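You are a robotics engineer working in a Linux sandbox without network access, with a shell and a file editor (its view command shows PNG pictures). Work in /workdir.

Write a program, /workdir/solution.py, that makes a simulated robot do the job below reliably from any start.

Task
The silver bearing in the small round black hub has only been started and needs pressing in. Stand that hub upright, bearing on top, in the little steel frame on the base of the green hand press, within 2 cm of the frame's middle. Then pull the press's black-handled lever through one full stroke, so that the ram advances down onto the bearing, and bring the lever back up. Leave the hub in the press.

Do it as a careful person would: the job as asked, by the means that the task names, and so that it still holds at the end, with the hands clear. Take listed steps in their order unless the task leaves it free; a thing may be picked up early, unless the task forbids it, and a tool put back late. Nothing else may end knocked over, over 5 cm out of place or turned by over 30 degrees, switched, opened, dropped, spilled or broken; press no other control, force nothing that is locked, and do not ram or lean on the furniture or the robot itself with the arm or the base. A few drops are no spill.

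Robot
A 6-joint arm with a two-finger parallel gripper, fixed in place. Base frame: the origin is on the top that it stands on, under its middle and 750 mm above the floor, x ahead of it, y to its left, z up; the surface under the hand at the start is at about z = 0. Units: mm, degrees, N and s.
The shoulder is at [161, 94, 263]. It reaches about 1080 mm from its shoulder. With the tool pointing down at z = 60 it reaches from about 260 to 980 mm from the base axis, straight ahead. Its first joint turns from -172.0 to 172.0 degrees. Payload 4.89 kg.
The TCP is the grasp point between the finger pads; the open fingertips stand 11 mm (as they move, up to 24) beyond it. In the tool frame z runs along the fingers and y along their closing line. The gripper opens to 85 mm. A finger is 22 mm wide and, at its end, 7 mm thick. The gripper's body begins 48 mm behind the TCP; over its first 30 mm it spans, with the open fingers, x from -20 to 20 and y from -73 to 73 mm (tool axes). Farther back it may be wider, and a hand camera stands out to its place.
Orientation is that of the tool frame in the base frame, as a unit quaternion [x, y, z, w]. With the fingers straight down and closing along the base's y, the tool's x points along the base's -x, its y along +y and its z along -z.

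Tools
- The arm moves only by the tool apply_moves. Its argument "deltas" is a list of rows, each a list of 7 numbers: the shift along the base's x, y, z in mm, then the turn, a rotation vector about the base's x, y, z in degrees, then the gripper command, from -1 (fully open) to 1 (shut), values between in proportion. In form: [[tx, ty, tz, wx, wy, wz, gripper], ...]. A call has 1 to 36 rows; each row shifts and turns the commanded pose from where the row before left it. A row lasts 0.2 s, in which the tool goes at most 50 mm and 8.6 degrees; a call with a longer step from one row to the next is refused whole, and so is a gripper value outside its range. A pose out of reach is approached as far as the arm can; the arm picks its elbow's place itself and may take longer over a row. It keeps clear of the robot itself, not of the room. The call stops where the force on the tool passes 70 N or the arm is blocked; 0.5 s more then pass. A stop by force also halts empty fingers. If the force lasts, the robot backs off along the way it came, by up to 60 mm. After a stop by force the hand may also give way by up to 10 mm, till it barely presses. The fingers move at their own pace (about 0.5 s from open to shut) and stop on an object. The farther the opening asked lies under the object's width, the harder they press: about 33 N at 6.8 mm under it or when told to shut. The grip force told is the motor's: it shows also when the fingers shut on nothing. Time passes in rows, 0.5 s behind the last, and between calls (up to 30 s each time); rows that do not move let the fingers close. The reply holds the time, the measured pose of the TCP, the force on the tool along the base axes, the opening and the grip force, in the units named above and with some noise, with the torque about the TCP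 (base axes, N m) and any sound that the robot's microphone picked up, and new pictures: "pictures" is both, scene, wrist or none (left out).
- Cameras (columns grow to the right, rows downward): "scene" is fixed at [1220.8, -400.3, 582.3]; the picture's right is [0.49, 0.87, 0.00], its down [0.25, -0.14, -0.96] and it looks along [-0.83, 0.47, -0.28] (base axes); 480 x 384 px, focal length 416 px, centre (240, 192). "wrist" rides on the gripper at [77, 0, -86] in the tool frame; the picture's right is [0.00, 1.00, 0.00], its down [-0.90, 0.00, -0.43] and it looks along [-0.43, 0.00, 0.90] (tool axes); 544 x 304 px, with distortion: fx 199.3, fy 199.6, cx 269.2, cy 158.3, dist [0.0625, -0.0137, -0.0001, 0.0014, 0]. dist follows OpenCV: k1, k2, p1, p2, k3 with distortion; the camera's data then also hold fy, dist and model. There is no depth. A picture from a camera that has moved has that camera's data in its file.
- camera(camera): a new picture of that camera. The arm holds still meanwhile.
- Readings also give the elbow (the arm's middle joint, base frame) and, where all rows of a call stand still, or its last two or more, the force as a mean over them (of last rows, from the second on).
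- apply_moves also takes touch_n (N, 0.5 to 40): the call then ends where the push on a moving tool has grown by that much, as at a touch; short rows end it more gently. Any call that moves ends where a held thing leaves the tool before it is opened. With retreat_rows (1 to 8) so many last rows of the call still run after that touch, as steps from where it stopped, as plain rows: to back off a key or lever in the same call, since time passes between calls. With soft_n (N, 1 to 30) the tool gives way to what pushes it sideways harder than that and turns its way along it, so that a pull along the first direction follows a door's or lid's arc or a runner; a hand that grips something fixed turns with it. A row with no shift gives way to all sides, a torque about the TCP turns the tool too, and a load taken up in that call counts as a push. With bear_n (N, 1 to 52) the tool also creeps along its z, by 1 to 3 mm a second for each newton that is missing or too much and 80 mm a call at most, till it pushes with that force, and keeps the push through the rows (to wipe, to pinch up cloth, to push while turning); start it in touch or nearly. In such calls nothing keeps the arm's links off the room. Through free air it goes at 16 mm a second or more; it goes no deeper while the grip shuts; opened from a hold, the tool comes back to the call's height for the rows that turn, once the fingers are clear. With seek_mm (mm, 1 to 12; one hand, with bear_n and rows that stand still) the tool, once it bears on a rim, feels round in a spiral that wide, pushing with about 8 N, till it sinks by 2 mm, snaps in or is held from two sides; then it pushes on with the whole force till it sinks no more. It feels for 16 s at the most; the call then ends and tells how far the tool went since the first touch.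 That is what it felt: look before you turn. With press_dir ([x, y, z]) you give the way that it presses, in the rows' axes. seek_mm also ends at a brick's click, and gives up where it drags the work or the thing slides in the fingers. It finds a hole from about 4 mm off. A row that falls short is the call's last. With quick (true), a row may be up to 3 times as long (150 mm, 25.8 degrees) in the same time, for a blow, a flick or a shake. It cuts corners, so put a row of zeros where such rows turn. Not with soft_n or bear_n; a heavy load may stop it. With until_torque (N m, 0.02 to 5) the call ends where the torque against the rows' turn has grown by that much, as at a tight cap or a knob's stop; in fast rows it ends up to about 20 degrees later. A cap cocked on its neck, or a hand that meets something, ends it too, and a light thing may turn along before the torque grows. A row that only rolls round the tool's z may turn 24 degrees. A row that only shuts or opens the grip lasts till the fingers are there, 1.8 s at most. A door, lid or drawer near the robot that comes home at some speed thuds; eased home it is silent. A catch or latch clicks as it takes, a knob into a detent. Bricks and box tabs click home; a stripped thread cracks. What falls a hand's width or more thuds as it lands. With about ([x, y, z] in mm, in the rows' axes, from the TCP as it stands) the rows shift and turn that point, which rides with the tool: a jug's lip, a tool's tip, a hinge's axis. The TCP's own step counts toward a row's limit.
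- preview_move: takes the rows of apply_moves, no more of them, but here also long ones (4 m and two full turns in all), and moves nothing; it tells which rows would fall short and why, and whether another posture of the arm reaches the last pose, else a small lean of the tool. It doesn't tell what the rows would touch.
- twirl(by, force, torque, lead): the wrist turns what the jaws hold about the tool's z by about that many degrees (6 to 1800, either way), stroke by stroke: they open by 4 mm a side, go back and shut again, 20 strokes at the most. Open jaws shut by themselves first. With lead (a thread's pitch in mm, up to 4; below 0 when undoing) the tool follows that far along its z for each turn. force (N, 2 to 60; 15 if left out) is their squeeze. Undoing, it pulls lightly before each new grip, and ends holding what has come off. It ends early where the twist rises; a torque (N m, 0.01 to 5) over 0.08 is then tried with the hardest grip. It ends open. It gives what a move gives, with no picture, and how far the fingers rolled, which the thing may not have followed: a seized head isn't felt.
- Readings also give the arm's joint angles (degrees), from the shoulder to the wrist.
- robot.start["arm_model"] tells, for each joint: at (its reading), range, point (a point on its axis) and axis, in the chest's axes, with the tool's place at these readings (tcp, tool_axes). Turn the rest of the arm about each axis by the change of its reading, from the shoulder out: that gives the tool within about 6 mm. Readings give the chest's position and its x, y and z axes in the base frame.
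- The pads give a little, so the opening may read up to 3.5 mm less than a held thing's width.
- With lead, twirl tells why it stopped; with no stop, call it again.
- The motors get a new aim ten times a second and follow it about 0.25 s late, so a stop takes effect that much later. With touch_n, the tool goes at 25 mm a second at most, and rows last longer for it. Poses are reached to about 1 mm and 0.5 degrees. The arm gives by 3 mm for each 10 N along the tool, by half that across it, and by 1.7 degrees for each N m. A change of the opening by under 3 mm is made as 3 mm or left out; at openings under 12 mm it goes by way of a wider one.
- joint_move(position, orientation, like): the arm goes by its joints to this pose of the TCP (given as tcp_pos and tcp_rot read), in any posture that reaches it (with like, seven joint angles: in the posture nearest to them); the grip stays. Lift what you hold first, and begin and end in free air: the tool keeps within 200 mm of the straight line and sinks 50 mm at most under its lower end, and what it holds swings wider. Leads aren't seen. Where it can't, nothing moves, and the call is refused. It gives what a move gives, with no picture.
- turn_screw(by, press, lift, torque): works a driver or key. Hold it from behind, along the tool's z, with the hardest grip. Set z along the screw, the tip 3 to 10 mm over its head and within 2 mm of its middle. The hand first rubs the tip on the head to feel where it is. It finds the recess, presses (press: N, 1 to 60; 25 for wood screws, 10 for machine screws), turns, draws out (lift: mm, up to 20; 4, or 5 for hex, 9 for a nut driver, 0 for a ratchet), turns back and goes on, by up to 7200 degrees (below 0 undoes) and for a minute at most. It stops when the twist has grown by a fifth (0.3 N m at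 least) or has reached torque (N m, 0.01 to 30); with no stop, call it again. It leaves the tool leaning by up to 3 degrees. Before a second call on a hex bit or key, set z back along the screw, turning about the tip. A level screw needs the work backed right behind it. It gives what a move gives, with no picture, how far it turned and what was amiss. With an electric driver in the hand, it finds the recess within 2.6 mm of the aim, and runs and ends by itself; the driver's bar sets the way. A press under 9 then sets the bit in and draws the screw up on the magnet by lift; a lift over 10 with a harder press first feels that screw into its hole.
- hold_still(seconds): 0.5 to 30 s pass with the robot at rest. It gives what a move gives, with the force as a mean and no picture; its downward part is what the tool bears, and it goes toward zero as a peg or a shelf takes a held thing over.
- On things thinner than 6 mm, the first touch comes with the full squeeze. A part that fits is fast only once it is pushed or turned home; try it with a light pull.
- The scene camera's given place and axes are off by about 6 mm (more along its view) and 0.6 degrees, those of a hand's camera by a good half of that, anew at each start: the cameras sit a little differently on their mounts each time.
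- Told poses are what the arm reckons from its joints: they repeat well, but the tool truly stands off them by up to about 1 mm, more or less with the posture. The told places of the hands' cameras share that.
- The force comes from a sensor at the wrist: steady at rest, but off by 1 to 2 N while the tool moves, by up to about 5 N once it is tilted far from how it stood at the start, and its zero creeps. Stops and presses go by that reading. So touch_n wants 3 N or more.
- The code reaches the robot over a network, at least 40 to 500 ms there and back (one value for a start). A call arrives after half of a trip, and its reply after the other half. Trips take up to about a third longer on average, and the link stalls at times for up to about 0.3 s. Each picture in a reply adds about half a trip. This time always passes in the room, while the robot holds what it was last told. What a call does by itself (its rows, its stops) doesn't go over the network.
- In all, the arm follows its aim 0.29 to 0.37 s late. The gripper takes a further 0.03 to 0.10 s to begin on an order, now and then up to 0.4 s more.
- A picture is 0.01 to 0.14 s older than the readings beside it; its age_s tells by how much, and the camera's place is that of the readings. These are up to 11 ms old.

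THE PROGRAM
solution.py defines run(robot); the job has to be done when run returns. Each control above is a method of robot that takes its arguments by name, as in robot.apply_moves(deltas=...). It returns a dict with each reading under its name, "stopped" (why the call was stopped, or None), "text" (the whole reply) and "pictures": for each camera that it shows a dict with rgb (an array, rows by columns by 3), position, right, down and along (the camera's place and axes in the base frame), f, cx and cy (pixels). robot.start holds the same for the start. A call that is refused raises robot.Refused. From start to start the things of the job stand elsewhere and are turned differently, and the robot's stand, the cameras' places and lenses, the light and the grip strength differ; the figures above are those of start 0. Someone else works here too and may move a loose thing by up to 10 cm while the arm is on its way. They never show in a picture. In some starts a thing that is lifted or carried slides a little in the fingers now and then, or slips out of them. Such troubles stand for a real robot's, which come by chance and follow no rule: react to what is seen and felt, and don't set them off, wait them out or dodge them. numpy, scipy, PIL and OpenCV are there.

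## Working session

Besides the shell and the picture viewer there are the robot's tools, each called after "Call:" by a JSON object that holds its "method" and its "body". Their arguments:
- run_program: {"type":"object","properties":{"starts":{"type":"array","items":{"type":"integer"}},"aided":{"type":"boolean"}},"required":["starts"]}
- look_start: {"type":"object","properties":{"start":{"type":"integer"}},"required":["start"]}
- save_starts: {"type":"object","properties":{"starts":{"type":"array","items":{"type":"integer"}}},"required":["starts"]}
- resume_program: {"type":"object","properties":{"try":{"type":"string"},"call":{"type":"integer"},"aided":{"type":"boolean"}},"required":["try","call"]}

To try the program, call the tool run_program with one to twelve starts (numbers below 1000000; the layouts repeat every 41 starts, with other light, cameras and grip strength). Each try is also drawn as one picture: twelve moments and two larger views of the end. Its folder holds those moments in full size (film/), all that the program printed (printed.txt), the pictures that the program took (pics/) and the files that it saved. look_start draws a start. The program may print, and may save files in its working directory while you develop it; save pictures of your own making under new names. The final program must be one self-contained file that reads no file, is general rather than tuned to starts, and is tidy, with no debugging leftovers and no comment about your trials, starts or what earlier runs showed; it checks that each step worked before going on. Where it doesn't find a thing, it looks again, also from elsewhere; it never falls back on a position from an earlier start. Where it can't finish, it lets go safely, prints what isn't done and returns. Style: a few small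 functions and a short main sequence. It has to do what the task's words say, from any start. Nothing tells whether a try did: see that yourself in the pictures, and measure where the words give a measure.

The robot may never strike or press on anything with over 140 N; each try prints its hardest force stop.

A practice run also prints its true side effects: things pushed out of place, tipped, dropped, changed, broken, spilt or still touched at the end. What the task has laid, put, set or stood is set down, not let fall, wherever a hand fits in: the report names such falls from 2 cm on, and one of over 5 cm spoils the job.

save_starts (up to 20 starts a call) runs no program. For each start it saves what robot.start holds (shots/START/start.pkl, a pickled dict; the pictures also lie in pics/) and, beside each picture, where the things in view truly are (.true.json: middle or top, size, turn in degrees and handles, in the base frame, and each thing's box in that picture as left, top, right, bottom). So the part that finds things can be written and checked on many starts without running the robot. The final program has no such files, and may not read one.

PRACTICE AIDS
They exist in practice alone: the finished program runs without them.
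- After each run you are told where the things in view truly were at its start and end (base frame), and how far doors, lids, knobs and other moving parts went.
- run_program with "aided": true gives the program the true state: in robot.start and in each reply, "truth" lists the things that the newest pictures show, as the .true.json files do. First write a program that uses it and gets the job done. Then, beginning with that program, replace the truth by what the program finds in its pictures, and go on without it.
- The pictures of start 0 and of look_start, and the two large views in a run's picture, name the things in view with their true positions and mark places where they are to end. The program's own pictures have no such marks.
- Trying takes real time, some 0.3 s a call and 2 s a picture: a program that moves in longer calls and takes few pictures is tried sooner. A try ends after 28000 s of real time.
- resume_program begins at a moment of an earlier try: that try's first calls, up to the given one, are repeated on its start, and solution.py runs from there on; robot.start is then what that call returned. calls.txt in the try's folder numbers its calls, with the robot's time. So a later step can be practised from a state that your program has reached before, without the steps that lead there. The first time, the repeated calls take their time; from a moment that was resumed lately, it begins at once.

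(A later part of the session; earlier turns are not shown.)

```bash
cd /workdir && bash sm.sh 026; diff main_v8.py main.py; cat lg.sh sm.sh
```

```text
2054 gaps 11.2 9.2 14.8 9.2 | rests 7 6 5 4 9 6 11 4 | 101.2 0.55/0.93/0.54/0.64 0.82/0.62/0.60/0.63 0.65/0.64/0.96/0.76 
2060 gaps 4.0 14.1 9.2 14.8 9.2 10.7 9.2 10.2 9.2 | rests 0 4 4 4 4 7 4 4 4 4 4 4 4 8 11 4 4 3 | 101.8 0.55/0.68/0.45/0.59 0.56/0.67/0.52/0.60 0.57/0.70/0.53/0.61 0.81/0.62/0.60/0.72 0.68/0.64/0.93/0.77 
2883 gaps 7.6 8.7 9.2 8.5 9.2 8.7 9.2 | rests 0 5 5 5 5 8 5 5 5 4 6 6 6 10 7 6 6 | 101.2 0.57/0.84/0.52/0.60 0.65/0.86/0.51/0.67 0.80/0.59/0.59/0.65 0.65/0.62/0.96/0.74 
32 gaps 7.2 10.3 9.2 | rests 1 0 | 101.2 0.86/0.68/0.60/0.71 0.66/0.65/0.96/0.79 
724c724,725
<     """Stands the hub in the steel frame; if it rests too high, feels around for the lowest place."""
---
>     """Stands the hub in the steel frame and presses it level; if it rests too high, first feels
>     around for the lowest place."""
739a741
>     arm.feel(arm.pose - 10 * UP, step=2, touch_n=14)
# compact log view
sed -n '/^align\|^spot_hub/,$p' runs/$1/log.txt | sed "s/\"joints allow[^]]*\],\? \?//; s/'mean force[^]]*\],\? \?//; s/{}//; s/the force on the tool changed by as much.*/TOUCH/; s/'stopped in //" | grep -v 'w 8[45]\.[0-9] j\|in reach\|^pick None\|^back_off\|^choose_grasp \[\|^survey \[\|^carry \[\|^put_in_press N\|^stroke N\|^spot_hub.* 0\.[0-3]' | awk '/ pic /{p=$0;next} /^fit_hub|^spot_hub/{if(p){sub(/ pic \[\(\[[^]]*\],/," T tilt",p);$0=$0 p};p=""} {print}' | sed 's/ (\([0-9.]*\)s)//; s/\.0\([],]\)/\1/g; s/, /,/g; s/np\.//g' | awk -v m=$2 '{ if (m!="all" && $0 ~ /^   #.* j \[[^]]*\] *$/) next; if (m!="all" && $0 ~ /TOUCH/) next; if($0 ~ /preview/){n++;next} if(n){print "   (" n " previews short)";n=0} print}' | sed 's/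 j \[[^]]*\]//' | cut -c1-${3:-170}
# one-line summaries: find score, gaps of chosen grasps, rests, pull angle, last pressed fits
for r in runs/$1_*; do echo "${r#runs/*_start} gaps $(grep -B1 '^choose_grasp' <(grep -v '^   #' $r/log.txt) | grep -o 'gap [-0-9.inf]*' | cut -c5- | tr '\n' ' ')| rests $(grep ^lower $r/log.txt | awk '{printf "%.0f ",$2}')| $(grep ^pull $r/log.txt | cut -c6-) $(grep '^fit_hub 2' $r/log.txt | grep -o 'worth [0-9./]*' | cut -c7- | tr '\n' ' ')"; done
```

```bash
cd /workdir && cat main.py
```

```text
"""Stand the hub in the hand press and press its bearing home with one stroke of the lever.

Places are in the press's frame (mm): the origin lies on the bench under the middle of the steel
frame, u runs toward the column, v to the left and z up. A pose is [u, v, z, heading, lean]: the
TCP, with the fingers leaning from straight down toward the heading and the hand camera on top.
A box is its three ranges.
"""
from contextlib import suppress

import cv2
import numpy as np
from scipy import ndimage, optimize
from scipy.spatial.transform import Rotation as Rot

# The press.
BASE = ((-62, 128), (-50, 50), (0, 25))
COLUMN = ((55, 115), (-25, 25), (25, 200))
HEAD = ((-22, 55), (-27, 27), (135, 200))
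RAM = ((-9, 9), (-9, 9), (90, 240))
LEVER = [((12, 60), (-56, -27), (150, 260)), ((45, 100), (-52, -28), (260, 410))]
SEAT, RIM_Z, RIM_HALF = np.array([0.0, 0.0, 25.0]), 30.0, 25.3
PIVOT, HANDLE_RADIUS, LEVER_REST = np.array([28.0, -40.0, 168.0]), 220.0, -14.0
RAM_MEETS, BEARING_HOME, LEVER_RANGE = 80.0, 97.0, 110.0

# The hub's flange, boss and bearing (radius, bottom, top), and how it is held. Only a hand that
# leans by LEAN fits under the press's head.
STARTED = ((19.8, 0, 6), (14.8, 6, 22), (11, 22, 28.6))
PRESSED = (*STARTED[:2], (11, 22, 22))
BORE, BOSS_WIDTH = 4.0, 30.0
OPEN, WIDE, AJAR, SHUT = 85.0, 60.0, 39.0, 0.0
LEAN, TIP_OVER_FOOT = 58.0, 9.5
CARRY_Z, DEEPEST_U = 82.0, 7.0

# How the hub may rest (rotation vectors), and the least fit (0 to 1) at which it counts as seen.
LEVEL = (0, 0, 0)
ON_RIM = [(12 * np.cos(a), 12 * np.sin(a), 0) for a in np.radians(range(0, 360, 45))]
SEEN = 0.5

# The hand behind its fingers (tool axes), and the arm.
HAND = [((60, 80), (-16, 16), (-118, -77)), ((80, 99), (-16, 16), (-118, -89)),
        ((35, 70), (-8, 8), (-130, -105)), ((-57, -35), (-17, 17), (-125, -79))]
SHOULDER = np.array([60.0, 0.0, 263.0])
WRIST_ASIDE, WRIST_LINK, WRIST_BEHIND = 134.0, 100.0, 242.0

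# The part of the bench that is mapped.
CELL = 2
MAP_U, MAP_V = np.arange(-480, 200, CELL), np.arange(-360, 300, CELL)
MAP_Z, UNSEEN_HEIGHT = np.arange(0, 150, 3), 60

UP = np.array([0.0, 0.0, 1.0, 0.0, 0.0])
ATTEMPTS = 9


class Setback(Exception):
    """A step did not work."""


# ---------------------------------------------------------------- geometry

def turn(angle):
    return Rot.from_euler("z", angle, degrees=True).as_matrix()


def attitude(pose):
    heading, lean = np.asarray(pose)[..., 3], np.asarray(pose)[..., 4]
    return Rot.from_euler("ZYZ", np.stack([heading, 180 - lean, 0 * lean + 180], -1), degrees=True)


def lattice(*axes):
    return np.stack(np.meshgrid(*axes, indexing="ij"), -1).astype(float)


def level(us, vs, z):
    return lattice(us, vs, [z])[:, :, 0]


def fill(boxes, step):
    """Points throughout the boxes, at most a step apart."""
    return np.concatenate([
        lattice(*[np.linspace(a, b, int(np.ceil((b - a) / step)) + 1) for a, b in box]).reshape(-1, 3)
        for box in boxes])


def shifted(pose, by):
    return pose + np.pad(by, (0, 5 - len(by)))


def subdivide(poses, step):
    """The way on from the first pose through the others, in pieces short enough for a row."""
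    way = []
    for a, b in zip(poses, poses[1:]):
        d = np.subtract(b, a)
        count = max(np.linalg.norm(d[:3]) / step, np.linalg.norm(d[3:]) / min(8.0, step / 3), 1)
        way.extend(np.linspace(a, b, int(np.ceil(count)) + 1)[1:])
    return way


def ways_between(start, goal):
    """Ways of five poses, at several heights: straight, or by a corner before the press."""
    ways, corners = [], [(start + goal)[:2] / 2, *lattice(range(-195, -90, 25), range(-165, 160, 40)).reshape(-1, 2)]
    for lift in 0, 15, 30, 50, 80, 120, 170, 250:
        a, b = (end + UP * max(min(start[2], goal[2]) + lift - end[2], 0) for end in (start, goal))
        ways += [[start, a, [*corner, *turned[2:]], b, goal] for corner in corners for turned in ((a + b) / 2, a, b)]
    return np.array(ways)


def finger_boxes(width):
    y, tip = width / 2, 24 - 13 * (width / OPEN) ** 3
    left = [((-11, 11), (y, y + 7), (tip - 6, tip)), ((-11, 11), (y, y + 14), (tip - 34, tip - 6)),
            ((-19, 19), (y, y + 29), (-45, tip - 34)), ((-20, 20), (0, max(66, y + 30)), (-90, -45))]
    return left + [(xs, (-b, -a), zs) for xs, (a, b), zs in left]


def tower():
    """The parts of the press that hide the bench behind them."""
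    return [fill([box], 20) for box in (COLUMN, HEAD, RAM)]


def over_foot(poses):
    """From the foot of a held hub to the TCP, such that the hub's axis lies well within the pads."""
    heading, lean = np.radians(poses[..., 3]), np.radians(poses[..., 4])
    back = 11 * np.sin(lean)
    rise = TIP_OVER_FOOT + np.abs(back) + 23 * np.cos(lean)
    return np.stack([-back * np.cos(heading), -back * np.sin(heading), rise, 0 * lean, 0 * lean], -1)


def grasps(feet, headings, leans):
    """Poses that hold a hub standing at any of the feet."""
    poses = np.array([[*foot, heading, lean] for foot in feet for heading in headings for lean in leans], float)
    return poses + over_foot(poses)


def viewpoint(camera, heading, lean):
    """The pose that brings the hand camera to a place."""
    pose = np.array([*camera, heading, lean], float)
    return shifted(pose, -attitude(pose).apply([77, 0, -86]))


def on_handle(angles, slant):
    """The poses that hold the lever's handle, pulled forward by each angle."""
    slope = np.radians(np.add(angles, LEVER_REST))
    places = PIVOT + HANDLE_RADIUS * np.column_stack([-np.sin(slope), 0 * slope, np.cos(slope)])
    return np.column_stack([places, 0 * slope, np.subtract(angles, slant)])


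# ---------------------------------------------------------------- the arm

class Arm:
    """Moves, feels and looks in the press's frame, as far as that is known."""

    def __init__(self, robot):
        self.robot, self.reply = robot, robot.start
        self.origin, self.yaw, self.mount_error = np.zeros(3), 0.0, np.zeros(6)
        self.width, self.aligned, self.room = OPEN, False, None
        self.trail, self.failed, self.missed = [], [], []
        joints = self.reply["joint angles"]
        self.pose = np.array([0, 0, 0, 180 + joints[0] - joints[-1], 0])
        self.aim_where_it_is()

    def set_frame(self, origin, yaw):
        place, heading = self.based(self.pose[:3]), self.pose[3] + self.yaw
        self.origin, self.yaw, self.trail = origin * [1, 1, 0], yaw, []
        self.pose = np.array([*self.local(place), heading - yaw, self.pose[4]])

    def based(self, point):
        return self.origin + turn(self.yaw) @ point

    def local(self, point):
        return (point - self.origin) @ turn(self.yaw)

    def measured(self):
        axes = turn(-self.yaw) @ Rot.from_quat(self.reply["tcp_rot"]).as_matrix()
        heading, lean = np.degrees(np.arctan2([axes[0, 1], axes[2, 0]], [-axes[1, 1], -axes[2, 2]]))
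        heading += 360 * round((self.pose[3] - heading) / 360)
        return np.array([*self.local(self.reply["tcp_pos"]), heading, lean])

    def force(self):
        return np.array(self.reply["ft_force"]) @ turn(self.yaw)

    def holds(self):
        return self.width == SHUT and self.reply["gripper_width"] > 15

    def aim_where_it_is(self):
        self.pose = self.measured()
        self.aim = np.array(self.reply["tcp_pos"]), Rot.from_quat(self.reply["tcp_rot"])

    def rows(self, poses):
        """The rows that lead from the present aim through the poses, and the aim after them."""
        (place, rotation), rows = self.aim, []
        for pose in poses:
            shift = (self.based(pose[:3]) - place).round(1)
            twist = (attitude(pose + [0, 0, 0, self.yaw, 0]) * rotation.inv()).as_rotvec(degrees=True).round(1)
            place, rotation = place + shift, Rot.from_rotvec(twist, degrees=True) * rotation
            rows.append([float(x) for x in (*shift, *twist, 1 - 2 * self.width / OPEN)])
        return rows, (place, rotation)

    def reaches(self, *poses):
        way = subdivide([self.pose, *poses], 45)
        rows, _ = self.rows(way[::-(len(way) // 36 + 1)][::-1])
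        return "fall short" not in self.robot.preview_move(deltas=rows)["text"]

    def feel(self, *poses, step=45.0, **guard):
        """Goes through the poses; tells whether something stopped the hand on the way."""
        way, held = subdivide([self.pose, *poses], step), self.holds()
        for first in range(0, len(way), 36):
            part = way[first:first + 36]
            line = np.array([self.pose, *subdivide([self.pose, *part], 0.5)])
            rows, aim = self.rows(part)
            self.reply, self.pose, self.aim = self.robot.apply_moves(deltas=rows, **guard), part[-1], aim
            text, astray = self.reply["text"], np.abs(self.measured() - self.pose).max()
            if self.reply["stopped"] or "measured one" in text or astray > 3 + 0.4 * np.linalg.norm(self.force()):
                reached = np.linalg.norm(line - self.measured(), axis=1).argmin()
                self.trail.extend(line[:reached:20])
                self.pose, self.aim = line[reached], self.rows([line[reached]])[1]
                if "row's line" not in text:
                    self.aim_where_it_is()
                if held and ("left the tool" in text or not self.holds()):
                    raise Setback("the fingers lost their hold")
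                return True
            self.trail.extend(part)
        return False

    def move(self, *poses, **how):
        if self.feel(*poses, **how):
            self.failed.append(poses[-1])
            raise Setback("the hand did not get through")

    def grip(self, width):
        self.width, self.trail = width, [self.pose]
        rows, self.aim = self.rows([self.pose])
        self.reply = self.robot.apply_moves(deltas=rows)

    def picture(self):
        """What the hand camera sees besides the fingers."""
        axes, width = Rot.from_quat(self.reply["tcp_rot"]), self.reply["gripper_width"]
        fingers = [axes.apply(fill([box], 10)) + self.reply["tcp_pos"] for box in finger_boxes(width)]
        return without(self.robot.camera(camera="wrist")["pictures"]["wrist"], fingers, 4)

    def view(self, picture):
        """A picture, with its camera's place and axes in the press's frame."""
        axes = {k: picture[k] @ turn(self.yaw) for k in ("right", "down", "along")}
        return remounted(dict(picture, position=self.local(picture["position"]), **axes), self.mount_error)

    def pictures_from(self, poses):
        self.width, pictures = OPEN, []
        for pose in filter(self.reaches, poses):
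            self.move(pose, pose)
            pictures.append(self.picture())
        return pictures

    def wrist(self, poses):
        """For each pose: points along the wrist's links, and whether the joints reach it."""
        x, _, z = np.moveaxis(attitude(poses).as_matrix(), 2, 0)
        shoulder, centre = self.local(SHOULDER), poses[:, :3] - WRIST_BEHIND * z
        u, v, _ = (centre - shoulder).T
        radius = np.maximum(np.hypot(u, v), WRIST_ASIDE)
        swing = np.arctan2(v, u) - np.arcsin(WRIST_ASIDE / radius)
        side = np.column_stack([-np.sin(swing), np.cos(swing), 0 * swing])
        link = np.cross(z, side)
        bend = np.linalg.norm(link, axis=1)
        link /= bend[:, None]
        knee = centre - WRIST_LINK * link
        stretch = np.linalg.norm(knee - WRIST_ASIDE * side - shoulder, axis=1)
        roll = np.degrees(np.arctan2(np.sum(z * np.cross(x, link), 1), -np.sum(x * link, 1)))
        reached = ((radius > 215) & (stretch > 165) & (stretch < 800) & (bend > 0.35) & (np.abs(roll) < 168)
                   & (np.abs(np.degrees(swing) + 180 - poses[:, 3] - roll) < 90)
                   & (np.abs(np.degrees(swing) + self.yaw) < 107))
        links = [(centre + 60 * z, centre - 20 * z), (centre, knee - 20 * link), (knee, knee - 150 * side)]
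        return np.concatenate([np.linspace(a, b, 6, axis=1) for a, b in links], 1), reached


# ---------------------------------------------------------------- pictures

def project(view, points):
    d = np.float32(points) - np.float32(view["position"])
    depth = np.maximum(d @ np.float32(view["along"]), 1.0)
    x, y = (np.clip(d @ np.float32(view[k]) / depth, -1.6, 1.6) for k in ("right", "down"))
    k1, k2, p1, p2, k3 = map(float, view.get("dist", np.zeros(5)))
    r = np.minimum(x * x + y * y, 3.0)
    gain = 1 + r * (k1 + r * (k2 + r * k3)) + 2 * p1 * y + 2 * p2 * x
    return np.float32(np.stack([view["cx"] + view["f"] * (x * gain + p2 * r),
                                view["cy"] + view.get("fy", view["f"]) * (y * gain + p1 * r)], -1))


def sample(view, layer, points):
    """A layer of the view at a grid of points; NaN where they are out of sight."""
    return cv2.remap(layer, project(view, points), None, cv2.INTER_LINEAR, borderValue=np.nan)


def remounted(view, error):
    """The view, with its camera shifted (mm) and turned (degrees) along its own axes."""
    axes = np.array([view["right"], view["down"], view["along"]])
    right, down, along = Rot.from_rotvec(error[3:], degrees=True).as_matrix() @ axes
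    return dict(view, position=view["position"] + error[:3] @ axes, right=right, down=down, along=along)


def covered(view, bodies, margin=1):
    """The pixels that show any of the convex bodies, which are given by points."""
    mask = np.zeros(view["rgb"].shape[:2], np.uint8)
    for points in bodies:
        cv2.fillConvexPoly(mask, cv2.convexHull(np.int32(project(view, points).round())), 1)
    return cv2.dilate(mask, None, iterations=margin) > 0


def without(view, bodies, margin=1):
    return dict(view, rgb=np.where(covered(view, bodies, margin)[..., None], np.nan, np.float32(view["rgb"])))


def balanced(view):
    """The red, green and blue layers, rid of the camera's colour cast."""
    rgb = np.float32(view["rgb"]) + 1
    soft = cv2.GaussianBlur(rgb, (5, 5), 2)
    return cv2.split(rgb / np.nanmedian(soft / soft.mean(2, keepdims=True), (0, 1)))


def peak(scores):
    """Where the scores are highest, in fractions of cells from their middle, and that score."""
    i, j = np.add(np.unravel_index(scores[1:-1, 1:-1].argmax(), np.subtract(scores.shape, 2)), 1)
    rest = [0.5 * (a - c) / min(a - 2 * b + c, -1e-9)
            for a, b, c in (scores[i - 1:i + 2, j], scores[i, j - 1:j + 2])]
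    return [i, j] + np.clip(rest, -1, 1) - np.subtract(scores.shape, 1) / 2, scores[i, j]


# ---------------------------------------------------------------- finding the press

def guess_press(views):
    """The rough origin and yaw at which the press's shape covers the green of the views."""
    masks, column = [], np.array([np.mean(COLUMN[0]), 0, 0])
    for view in views:
        r, g, b = (np.log(cv2.GaussianBlur(c, (3, 3), 2) + 4) for c in balanced(view))
        green = (g - r > 0.15) & (g - b > 0.3 * (g - r)) & (g - b < 1.2 * (g - r))
        masks.append(cv2.blur(np.float32(green), (3, 3)))

    def share(boxes, poses):
        c, s = np.cos(np.radians(poses[:, 2:])), np.sin(np.radians(poses[:, 2:]))
< truncated lines 336-530 >
            solid |= ((places >= low - 1) & (places <= high + 1)).all(-1)
        outside, inside = (ndimage.distance_transform_edt(cells) for cells in (~solid, solid))
        self.corner, self.field = places[0, 0, 0].copy(), self.VOXEL * (outside - inside + solid)

    def distance(self, points):
        cells = np.moveaxis((points - self.corner) / self.VOXEL, -1, 0)
        return ndimage.map_coordinates(self.field, cells, order=1, mode="nearest").min(-1)

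    def clearance(self, poses):
        """For each pose: the room left round hand and wrist, and whether the joints reach it."""
        axes = attitude(poses).as_matrix().transpose(0, 2, 1)
        body = np.array([turn(a) @ [38, 0, z] for a in range(0, 360, 30) for z in range(-180, -89, 15)])
        wrist, reached = self.arm.wrist(poses)
        gaps = [self.distance(points @ axes + poses[:, None, :3]) - margin
                for points, margin in ((fill(finger_boxes(AJAR), 11), 0), (fill(HAND, 16), 3), (body, 3))]
        return np.min([*gaps, self.distance(wrist) - 55], 0), reached

    def best(self, poses, enough, cost):
        """The pose in reach with enough clearance at the least cost, and its clearance. Poses like
        those that have failed count as tighter."""
        gaps, reached = self.clearance(poses)
        gaps, counted = gaps - 1000 * ~reached, 0
        for _ in range(15):
            for failed in self.arm.failed[counted:]:
                gaps -= 8 * (np.linalg.norm(poses - failed, axis=1) < 22)
            counted, index = len(self.arm.failed), np.argmax(np.minimum(gaps, enough) - cost)
            if gaps[index] < -12 or self.arm.reaches(poses[index] + 50 * UP, poses[index]):
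                return poses[index], gaps[index]
            gaps -= 1000 * (np.linalg.norm(poses - poses[index], axis=1) < 22)
        return poses[index], -np.inf

    def bare_spots(self):
        spots = level(MAP_U, MAP_V, 0)[::7, ::7][self.bare[::7, ::7] > 28]
        return spots[(spots[:, 0] > -400) & (spots[:, 0] < -60) & (np.abs(spots[:, 1]) < 260)]

    def exposure(self, a, b):
        """How far the hub travels between poses; what lies high or over other things counts for more."""
        poses = np.linspace(a, b, 40)
        u, v, z = np.moveaxis(poses - over_foot(poses), -1, 0)[:3]
        bare = ndimage.map_coordinates(self.bare, [(u - MAP_U[0]) / CELL, (v - MAP_V[0]) / CELL], order=1)
        return np.linalg.norm((b - a)[..., :3], axis=-1) * (np.clip(2.5 - bare / 12, 0, 1) + z / 300).mean(0)

    def tightness(self, way):
        poses = np.array(subdivide(way, 15))
        gaps, reached = self.clearance(poses)
        if self.arm.holds():
            flanges = (poses - over_foot(poses))[:, None, :3] + circles([STARTED[0][:2], (BORE, 0)])
            gaps = np.minimum(gaps - 4, self.distance(flanges))
        return np.sum(np.exp(-gaps / 4) + 5 * ~reached)

    def route(self, goal):
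        """A low, free way for the hand to a goal. The hub is carried over bare bench as far as can be."""
        ways, weighed = ways_between(self.arm.pose, goal), set()
        a, b = ways[:, :-1], ways[:, 1:]
        costs = 0.03 * np.sum(self.exposure(a, b) if self.arm.holds() else np.linalg.norm(b - a, axis=2) / 5, 1)
        for _ in range(8):
            while (index := costs.argmin()) not in weighed:
                costs[index] += self.tightness(ways[index])
                weighed.add(index)
            if self.arm.reaches(*b[index]):
                return b[index][(a != b)[index].any(1)]
            costs += 1e6 * (np.abs(ways - ways[index]).max((1, 2)) < 45)
        self.arm.failed.append(goal - 50 * UP)
        raise Setback("the arm finds no way there")


def survey_poses(attempt):
    """A ring over the bench before the press and a row along its right side, elsewhere at each attempt."""
    poses = []
    for k, angle in enumerate(np.radians(np.arange(-100, 260, 30))):
        u, v = -180 + 140 * np.cos(angle), -15 + 195 * np.sin(angle)
        poses.append(viewpoint([u, v, 400 + 30 * (k % 2)], 90, 18 - 14 * np.sin(angle)))
    for k, u in enumerate(range(-290, -40, 60)):
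        poses.append(viewpoint([u, -155 - 65 * (k % 2), 400], 0, 28 - 8 * k))
    return shifted(np.array(poses), [(0, 0, 0), (0, 15, 0), (-30, -15, 0), (0, 30, 40)][attempt % 4])


def close_poses(attempt):
    """Two near views of the steel frame, from the side and from the front."""
    aside = np.array([-8, 8, 5]) * (attempt % 4)
    return [viewpoint(aside + [-100, -130, 250], 55, 50), viewpoint(aside + [-120, 0, 220], 0, 50)]


def survey(arm, attempt):
    """Maps the room around the press; gives the hub's foot."""
    if attempt and not arm.aligned:
        find_press(arm, attempt)
    poses = survey_poses(attempt)
    poses = [*poses[arm.wrist(poses)[1]], *close_poses(attempt)]
    if arm.room:
        arm.move(*arm.room.route(poses[0]))
    pictures = arm.pictures_from(poses)
    if not arm.aligned:
        align(arm, pictures)
    views = [arm.view(p) for p in pictures]
    clear = [without(view, tower()) for view in views]
    score, hub = max((spot_hub(clear, rise, arm.missed) for rise in (0, 14, SEAT[2])), key=lambda found: found[0])
    if score < SEEN:
        raise Setback("no upright hub is in sight")
    arm.room = Room(arm, views, hub)
    return hub


def inspect(arm, place, attempt):
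    """The foot of the hub at a place in the press, whether it is seated, and whether it is pressed."""
    views = [arm.view(p) for p in arm.pictures_from(close_poses(attempt)[::-1])]
    fits = [(*fit_hub(views, SEAT + [*place[:2], 0], 12, shape, tilt), shape, tilt)
            for shape in (STARTED, PRESSED) for tilt in (LEVEL, *ON_RIM)]
    worth, foot, shape, tilt = max(fits, key=lambda fit: fit[0] + 0.04 * (fit[3] == LEVEL))
    if worth < SEEN:
        raise Setback("the hub does not show in the press")
    return foot, tilt == LEVEL and np.abs(foot - SEAT).max() < 4.5, shape == PRESSED


# ---------------------------------------------------------------- moving the hub

def in_press(place):
    return np.hypot(*place[:2]) < 60


def way_out(pose):
    """From a grasp up into free air; from under the press's head, low and backward."""
    if not in_press(pose):
        return [pose + UP * max(CARRY_Z - pose[2], 25)]
    return [shifted(pose, turn(pose[3]) @ [back, 0, CARRY_Z - pose[2]]) for back in (0, np.hypot(*pose[:2]) - 80)]


def choose_grasp(room, hub):
    """A leaning grasp if there is room for one, else a steep one."""
    poses = grasps([hub], np.arange(-30, 125, 5), [LEAN])
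    pose, gap = room.best(poses, 0 if in_press(hub) else 16, 0.02 * np.abs(poses[:, 3]))
    if gap < 4 and not in_press(hub):
        poses = grasps([hub], np.arange(-60, 300, 5), [-20, -10, 0, 10, 20, 30])
        pose, gap = room.best(poses, 14, 0.015 * np.abs(poses[:, 3] - 45) + 0.05 * np.abs(poses[:, 4] - 10))
    if gap < -12:
        raise Setback("there is no room for the fingers around the hub")
    return pose


def last_look(arm, hub):
    """The shift from where the hub was seen to midway to where it shows between the open fingers."""
    worth, now = fit_hub([arm.view(arm.picture())], hub, 10)
    if worth < SEEN or np.linalg.norm((now - hub)[:2]) > 6:
        arm.missed.append(hub)
        raise Setback("the hub is not where it was seen")
    return (now - hub)[:2] / 2


def pick(arm, hub):
    """Takes the hub by its boss and lifts it."""
    pose = choose_grasp(arm.room, hub)
    arm.width = WIDE if in_press(hub) else AJAR
    arm.move(*arm.room.route(way_out(pose)[-1]))
    pose = shifted(pose, [min(DEEPEST_U - hub[0], 0)] if in_press(hub) else last_look(arm, hub))
    arm.move(*way_out(pose)[::-1], pose, step=10, touch_n=8)
    arm.grip(SHUT)
    if abs(arm.reply["gripper_width"] - BOSS_WIDTH) > 4:
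        raise Setback("the fingers did not close on the hub's boss")
    arm.move(*way_out(pose), step=20)


def lower(arm, pose):
    """Lowers the hub toward a pose until it rests; gives how far above the pose that was."""
    if not arm.feel(pose - 5 * UP, step=2, touch_n=4):
        raise Setback("the hub found nothing to stand on")
    return arm.measured()[2] - pose[2]


def release(arm):
    arm.grip(AJAR)
    arm.move(*way_out(arm.pose), step=15)


def put_aside(arm):
    """Stands the hub on a bare spot where a leaning hand can take it; gives that spot."""
    poses = grasps(arm.room.bare_spots(), np.arange(-15, 125, 15), [LEAN])
    if not len(poses):
        raise Setback("there is no bare spot on the bench to change the grip")
    detour = sum(arm.room.exposure(end, poses + 50 * UP) for end in (arm.pose, np.array([-80, 0, CARRY_Z, 0, LEAN])))
    leaning, gap = arm.room.best(poses, 10, 0.025 * detour + 0.01 * np.abs(poses[:, 3]))
    if gap < 4:
        raise Setback("there is no room on the bench to change the grip")
    spot = (leaning - over_foot(leaning))[:3]
    poses = grasps([spot], np.arange(-60, 300, 5), [arm.pose[4]])
    pose, _ = arm.room.best(poses, 7, 0.05 * np.abs(poses[:, 3] - arm.pose[3]))
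    arm.move(*arm.room.route(way_out(pose)[-1]), step=25)
    if lower(arm, pose) > 18:
        raise Setback("something stands on the spot for changing the grip")
    release(arm)
    return spot


def put_in_press(arm):
    """Stands the hub in the steel frame and presses it level; if it rests too high, first feels
    around for the lowest place."""
    pose, rests = choose_grasp(arm.room, SEAT), {}

    def rest_at(aside):
        aim = shifted(pose, aside)
        arm.move(way_out(arm.pose)[0], way_out(aim)[0], step=5)
        return lower(arm, aim)

    arm.move(*arm.room.route(way_out(pose)[-1]), step=25)
    arm.move(way_out(pose)[0], step=10, touch_n=8)
    for aside in (0, 0), (3, 0), (-3, 0), (0, 3), (0, -3), (6, 0), (-6, 0):
        rests[aside] = rest_at(aside)
        if rests[aside] < 3.5:
            break
    else:
        rest_at(np.mean([aside for aside in rests if rests[aside] < min(rests.values()) + 2], 0))
    arm.feel(arm.pose - 10 * UP, step=2, touch_n=14)
    release(arm)
    return SEAT


def load_press(arm, attempt):
    """Finds the hub and moves it, changing the grip on the way if need be, until it shows seated."""
    hub = survey(arm, attempt)
    for moves in range(6):
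        if in_press(hub):
            hub, seated, _ = inspect(arm, hub, attempt)
            if seated and moves:
                return
        pick(arm, hub)
        hub = put_in_press(arm) if arm.pose[4] > LEAN - 10 else put_aside(arm)
    raise Setback("the hub is not seated in the steel frame")


# ---------------------------------------------------------------- the lever

class Lever:
    """The press's lever, worked by its handle."""

    def __init__(self, arm):
        self.arm, self.angle, self.offset = arm, 0.0, np.zeros(3)
        for self.slant in 30, 40, 20, 50, 10:
            if arm.reaches(*on_handle([55, 30, 0, 30, 60, 80, BEARING_HOME + 6], self.slant)):
                return
        raise Setback("the arm cannot follow the lever")

    def take(self):
        self.arm.width = WIDE
        self.arm.move(*on_handle([55, 40, 30, 20, 12], self.slant))
        self.arm.move(*on_handle([6, 0], self.slant), step=15, touch_n=10)
        self.arm.grip(SHUT)
        if not self.arm.holds():
            raise Setback("the fingers missed the lever's handle")

    def swing(self, end, **how):
        """Turns to an angle, easing any load across the arc; gives the resistance met there."""
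        poses = on_handle(np.linspace(self.angle, end, int(abs(end - self.angle) / 3) + 2)[1:], self.slant)
        stopped = self.arm.feel(*shifted(poses, self.offset), **how)
        outward = (poses[-1, :3] - PIVOT) / HANDLE_RADIUS
        across = np.array([[0, 1, 0], outward])
        load = across @ self.arm.force()
        self.angle, self.offset = end, self.offset + 0.12 * (load - load.clip(-3, 3)) @ across
        return np.inf if stopped else self.arm.force() @ np.cross(*across)

    def pull(self):
        """Pulls until the resistance rises above that of the sliding bearing; gives the angle."""
        loads = []
        for angle in 3, *np.linspace(15, RAM_MEETS, 5), *np.linspace(RAM_MEETS + 2, BEARING_HOME, 13):
            loads.append(self.swing(angle))
            if loads[-1] > 24:
                return angle
        for angle in np.arange(BEARING_HOME + 0.6, LEVER_RANGE, 0.6):
            if self.swing(angle) > np.median(loads[-8:]) + 6:
                break
        return angle

    def bring_back(self):
        for angle in np.linspace(self.angle, 6, 6)[1:]:
            self.swing(angle)
        self.swing(-1, step=3, touch_n=8)
        if self.arm.measured()[4] + self.slant > 4:
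            raise Setback("the lever did not come all the way up")

    def leave(self):
        self.arm.grip(WIDE)
        self.arm.move(*on_handle(np.linspace(self.arm.pose[4] + self.slant, 55, 9)[1:], self.slant), step=28)


def stroke(arm, attempt):
    """Pulls the lever down to its stop and brings it back up."""
    if attempt:
        load_press(arm, attempt)
    lever = Lever(arm)
    try:
        lever.take()
        end = lever.pull()
        lever.bring_back()
    finally:
        lever.leave()
    if not BEARING_HOME < end < LEVER_RANGE - 2:
        raise Setback("the lever did not stop where the bearing is home")


def confirm(arm, attempt):
    """Sees that the hub stands in the frame with its bearing flush, and takes the hand away."""
    _, seated, pressed = inspect(arm, SEAT, attempt)
    if not (seated and pressed):
        raise Setback("the hub does not show seated with its bearing flush")
    arm.move(shifted(arm.pose, [-60, -40, 100]))


# ---------------------------------------------------------------- the job

def back_off(arm):
    """Takes whatever is held back to where it was gripped, lets go and leaves."""
    if arm.holds():
        with suppress(Setback):
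            arm.feel(*arm.trail[::-1], step=10, touch_n=10)
    way = way_out(arm.pose) if arm.pose[2] < 130 else arm.trail[:-4:-1]
    arm.grip(max(arm.width, AJAR))
    arm.feel(*way, step=15)


def persist(arm, step):
    """Takes a step, afresh after every setback; tells whether it worked in the end."""
    for attempt in range(ATTEMPTS):
        try:
            step(arm, attempt)
            return True
        except (Setback, arm.robot.Refused) as setback:
            print(f"Setback: {setback}.")
            back_off(arm)
    return False


def run(robot):
    arm = Arm(robot)
    to_do = {"finding the press": find_press, "standing the hub in its frame": load_press,
             "the lever's stroke": stroke, "the check that the bearing is in": confirm}
    for name, step in list(to_do.items()):
        if not persist(arm, step):
            print(f"Not done: {', '.join(to_do)}.")
            return
        del to_do[name]
    print("Done: the hub stands in the press, its bearing is pressed in and the lever is up.")
```

```bash
cd /workdir && sed -n 330,535p main.py
```

```text
        r, g, b = (np.log(cv2.GaussianBlur(c, (3, 3), 2) + 4) for c in balanced(view))
        green = (g - r > 0.15) & (g - b > 0.3 * (g - r)) & (g - b < 1.2 * (g - r))
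        masks.append(cv2.blur(np.float32(green), (3, 3)))

    def share(boxes, poses):
        c, s = np.cos(np.radians(poses[:, 2:])), np.sin(np.radians(poses[:, 2:]))
        u, v, z = (fill(boxes, 22) - column).T
        points = np.stack([poses[:, :1] + c * u - s * v, poses[:, 1:2] + s * u + c * v, z + 0 * c], -1)
        return np.mean([np.nan_to_num(sample(*pair, points)).mean(1) for pair in zip(views, masks)], 0)

    body = [(*BASE[:2], (22, 22)), COLUMN, HEAD]
    around = [((-85, 150), (v, v), (12, 12)) for v in (-72, 72)] + [((u, u), (-72, 72), (12, 12)) for u in (-85, 150)]
    poses = lattice(np.arange(-100, 1100, 12), np.arange(-1000, 1000, 12), [0]).reshape(-1, 3)
    poses = poses[np.argsort(-share([COLUMN], poses))[:200]]
    near = np.arange(-12, 13, 2)
    for steps in lattice([0], [0], np.arange(-180, 180, 10)), lattice(near, near, near):
        poses = (poses[:, None] + steps.reshape(-1, 3)).reshape(-1, 3)
        poses = poses[[np.argmax(share(body, poses) - 0.4 * share(around, poses))]]
    x, y, yaw = poses[0]
    return [x, y, 0] - turn(yaw) @ column, yaw


def see_frame(view, reach, yaw=0.0, half=34):
    """The middle of the steel frame's rim, a grey square on green, and how well it fits (0 to 1)."""
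    span, wider = np.arange(-half, half + 1), np.arange(-half - reach, half + reach + 1)
    square = np.float32(np.clip(np.abs(np.abs(lattice(span, span)).max(-1) - RIM_HALF) - 2.3, 0, 1))
    r, g, b = balanced(view)
    patch = sample(view, (g - (2 * r + b) / 3) / (g + 20), level(wider, wider, RIM_Z) @ turn(yaw).T)
    seen = cv2.erode(np.uint8(np.isfinite(patch)), np.ones(square.shape))[half:-half, half:-half]
    fits = cv2.matchTemplate(np.nan_to_num(patch), cv2.GaussianBlur(square, (0, 0), 1.2), cv2.TM_CCOEFF_NORMED)
    middle, score = peak(seen * fits.clip(0, 1))
    return turn(yaw) @ [*middle, RIM_Z], score


def find_press(arm, attempt):
    """Sets the arm's frame on the press, looking from high up; each attempt from another side."""
    pictures = list(arm.robot.start["pictures"].values())
    origin, _ = guess_press(pictures)
    aside = (0, 20, -20, 45, -45, 70, -70)[attempt % 7]
    bearing = np.clip(np.degrees(np.arctan2(origin[1], origin[0])) + aside, -75, 75)
    camera = turn(bearing) @ [np.clip(np.linalg.norm(origin) - 170, 400, 600), 0, 600]
    pictures += arm.pictures_from([viewpoint(arm.local(camera), 180 + bearing - arm.yaw, 0)])
    arm.set_frame(*guess_press(pictures))
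    pictures += arm.pictures_from([viewpoint([-280, 0, 600], arm.pose[3], 0)])
    fits = [(*see_frame(arm.view(pictures[-1]), 45, yaw), yaw) for yaw in range(-24, 25, 2)]
    middle, score, yaw = max(fits, key=lambda fit: fit[1])
    if score < 0.55:
        raise Setback("the press's steel frame is not in sight")
    arm.set_frame(arm.based(middle), arm.yaw + yaw)


def align(arm, pictures):
    """Refines the press's frame and the hand camera's mount until all views of the empty rim agree."""
    views = [arm.view(p) for p in pictures]
    seen = [(view, middle) for view in views for middle, score in [see_frame(view, 15)] if score > 0.7]
    if len(seen) < 4:
        raise Setback("the press's steel frame was not seen clearly")

    def ray(view, point):
        d = point - view["position"]
        return np.array([d @ view["right"], d @ view["down"]]) / np.linalg.norm(d)

    def misfit(x):
        rays = [(ray(view, middle) - ray(remounted(view, x[2:]), [*x[:2], RIM_Z])) / 0.002 for view, middle in seen]
        return np.concatenate([*rays, x[2:5] / 2.5, x[5:] / 0.4])

    x = optimize.least_squares(misfit, np.zeros(8), loss="soft_l1", f_scale=2).x
    yaws = np.arange(-10, 10.5, 1.0)
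    fits = [sum(see_frame(view, 15, yaw)[1] for view, _ in seen) for yaw in yaws]
    near = np.abs(yaws - yaws[np.argmax(fits)]) <= 3
    a, b, _ = np.polyfit(yaws[near], np.array(fits)[near], 2)
    arm.set_frame(arm.based([*x[:2], 0]), arm.yaw + np.clip(-b / (2 * a), -12, 12))
    arm.mount_error, arm.aligned = x[2:], True


# ---------------------------------------------------------------- finding the hub and what is around it

def circles(sizes, phase=0.0):
    """Points round an upright axis, for each radius and height."""
    angle = np.radians(np.arange(0, 360, 10) + phase)
    return np.concatenate([np.column_stack([r * np.cos(angle), r * np.sin(angle), z + 0 * angle]) for r, z in sizes])


def brightness(view):
    return np.log(view["rgb"].mean(2) + 12)


def edge_field(grey):
    """Edges as complex numbers at twice their normal's angle, evened out for contrast."""
    down, right = np.gradient(grey)
    power = down ** 2 + right ** 2
    nearby = cv2.GaussianBlur(np.nan_to_num(power), (0, 0), 2.2)
    return (right + 1j * down) ** 2 * ((power + 1e-9) * (nearby + 0.02 ** 2)) ** -0.5


def spot_hub(views, rise, doubtful, step=1.5):
    """How well, and where, the views show the upright hub's round edges at a height."""
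    us, vs = np.arange(MAP_U[0], MAP_U[-1], step), np.arange(MAP_V[0], MAP_V[-1], step)
    span = np.arange(-24, 24.1, step) + 1e-6
    around, scores = span + 1j * span[:, None], 0
    for (radius, _, top), weight in zip(STARTED, (0.25, 0.25, 0.5)):
        fields = np.array([edge_field(sample(view, brightness(view), level(us, vs, rise + top))) for view in views])
        field = np.nansum(fields, 0) / np.maximum(np.isfinite(fields).sum(0), 0.5 * len(views))
        ring = np.exp(-(np.abs(around) - radius) ** 2 / 2)
        ring = weight * ring / ring.sum() * around / around.conj()
        scores = scores + cv2.filter2D(field.real, -1, ring.real) + cv2.filter2D(field.imag, -1, ring.imag)
    for u, v, _ in doubtful:
        scores -= 0.1 * (np.hypot(us[:, None] - u, vs - v) < 15)
    i, j = np.unravel_index(scores.argmax(), scores.shape)
    return scores[i, j], np.array([us[i], vs[j], rise])


def hub_outline(view, foot, shape):
    """The points of the hub's edges that a view can see, and what the edge field holds there."""
    sizes = [shape[0][:2], shape[1][:2], *[(r, top) for r, _, top in (*shape, shape[2])], (BORE, shape[2][2])]
    points = circles(sizes)
    x, y, z = (points + (view["position"] - foot - points) * np.arange(0.005, 0.3, 0.005)[:, None, None]).T
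    hidden = np.any([(np.hypot(x, y) < r) & (z > bottom) & (z < top) for r, bottom, top in shape], (0, 2))
    normal = (project(view, circles(sizes, 3) + foot) - project(view, circles(sizes, -3) + foot)) @ [1j, -1]
    return points[~hidden], (normal / normal.conj())[~hidden]


def fit_hub(views, foot, reach, shape=STARTED, tilt=LEVEL):
    """How well, and where near a place, the hub's outline fits. A tilted hub rests on its flange's
    edge; what counts as its foot is straight below its boss."""
    fields = [edge_field(cv2.GaussianBlur(brightness(view), (3, 3), 0.8)) for view in views]
    outlines = [hub_outline(view, foot, shape) for view in views]
    boss, tilted = np.array([0, 0, 17]), Rot.from_rotvec(tilt, degrees=True)

    def worth(feet):
        votes = np.hstack([
            sum(sample(view, np.float32(part(field)), feet[:, None] + boss + tilted.apply(points - boss)) * part(wanted)
                for part in (np.real, np.imag))
            for view, field, (points, wanted) in zip(views, fields, outlines)])
        return np.nansum(votes, 1) / (np.isfinite(votes).sum(1) + 10)

    foot = foot + [0, 0, shape[0][0] * np.sin(tilted.magnitude())]
    for span in np.arange(-reach, reach + 0.1), np.arange(-1, 1.1, 0.25):
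        feet = foot + level(span, span, 0).reshape(-1, 3)
        foot = feet[worth(feet).argmax()]
    return worth(foot[None])[0], foot


def agreement(views, bodies):
    """How well the views' textures agree at each height over each cell, known bodies aside."""
    layers, volume = [], []
    for view in views:
        grey = brightness(view)
        detail = cv2.GaussianBlur(grey, (5, 5), 0.7) - cv2.GaussianBlur(grey, (9, 9), 1.8)
        detail /= np.sqrt(cv2.GaussianBlur(detail ** 2, (7, 7), 1.5) + 0.008 ** 2)
        layers.append(np.where(covered(view, bodies), np.nan, detail))
    for z in MAP_Z:
        points = level(MAP_U, MAP_V, z)
        stack = np.array([sample(*pair, points) for pair in zip(views, layers)])
        others, power = np.float32(np.isfinite(stack).sum(0) - 1), np.nansum(stack ** 2, 0)
        shared, most = (cv2.GaussianBlur(a, (0, 0), 1.6) for a in (np.nansum(stack, 0) ** 2 - power, others * power))
        volume.append(shared / (most + 6))
    return np.array(volume)


def height_map(views, bodies):
    """The height of whatever stands on each cell, by semi-global matching."""
    cost = -agreement(views, bodies)
    cost[0] -= 0.03
    total = np.zeros_like(cost)
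    for axis, way in (1, 1), (1, -1), (2, 1), (2, -1):
        lines, sums = (np.moveaxis(a, axis, 0)[::way] for a in (cost, total))
        best = np.zeros_like(lines[0])
        for line, out in zip(lines, sums):
            best -= best.min(0)
            best = line + np.minimum(best, ndimage.minimum_filter1d(best, 3, 0) + 0.08).clip(max=0.7)
            out += best
    seen = sum(np.isfinite(sample(view, brightness(view), level(MAP_U, MAP_V, 40))) for view in views) >= 3
    return np.where(seen, trimmed(views, ndimage.minimum_filter(MAP_Z[total.argmin(0)], 3)), UNSEEN_HEIGHT)


def trimmed(views, heights):
    """The heights without the fringe of dark bench that matching adds to bright things."""
    tops = level(MAP_U, MAP_V, 0) + heights[..., None] * UP[:3]
    tones = np.array([sample(view, brightness(view), tops) for view in views])
    tone = np.nansum(tones, 0) / np.maximum(np.isfinite(tones).sum(0), 1)
    fringe = np.maximum(tone, np.median(tone[heights == 0])) < ndimage.maximum_filter(tone, 11) - 0.5
    return ndimage.grey_opening(np.where(fringe, ndimage.minimum_filter(heights, 7), heights), 3)


class Room:
    """The free space around the press: how far each place is from everything but the hub."""
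    VOXEL = 2 * CELL

    def __init__(self, arm, views, hub):
        heights = height_map(views, [*tower(), hub + circles([(r, z) for r, *zs in STARTED for z in zs])])
        u, v, _ = np.moveaxis(level(MAP_U, MAP_V, 0), 2, 0)
        off_base = np.max([BASE[0][0] - u, u - BASE[0][1] - 20, np.abs(v) - BASE[1][1]], 0)
        on_press = (off_base < 2) | (off_base < 14) & (heights <= BASE[2][1])
        self.arm, self.heights = arm, heights * (np.hypot(u - hub[0], v - hub[1]) > 22)
        self.bare = CELL * ndimage.distance_transform_edt(self.heights < 10)
        tops = ndimage.maximum_filter(np.where((self.heights > 8) & ~on_press, self.heights + 5, -99), 2)[::2, ::2]
        places = lattice(MAP_U[::2], MAP_V[::2], np.arange(-12, 460, self.VOXEL))
        solid = places[..., 2] <= np.maximum(tops, -12)[..., None]
        for box in BASE, COLUMN, HEAD, RAM, *LEVER:
            low, high = np.transpose(box)
            solid |= ((places >= low - 1) & (places <= high + 1)).all(-1)
        outside, inside = (ndimage.distance_transform_edt(cells) for cells in (~solid, solid))
        self.corner, self.field = places[0, 0, 0].copy(), self.VOXEL * (outside - inside + solid)

    def distance(self, points):
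```

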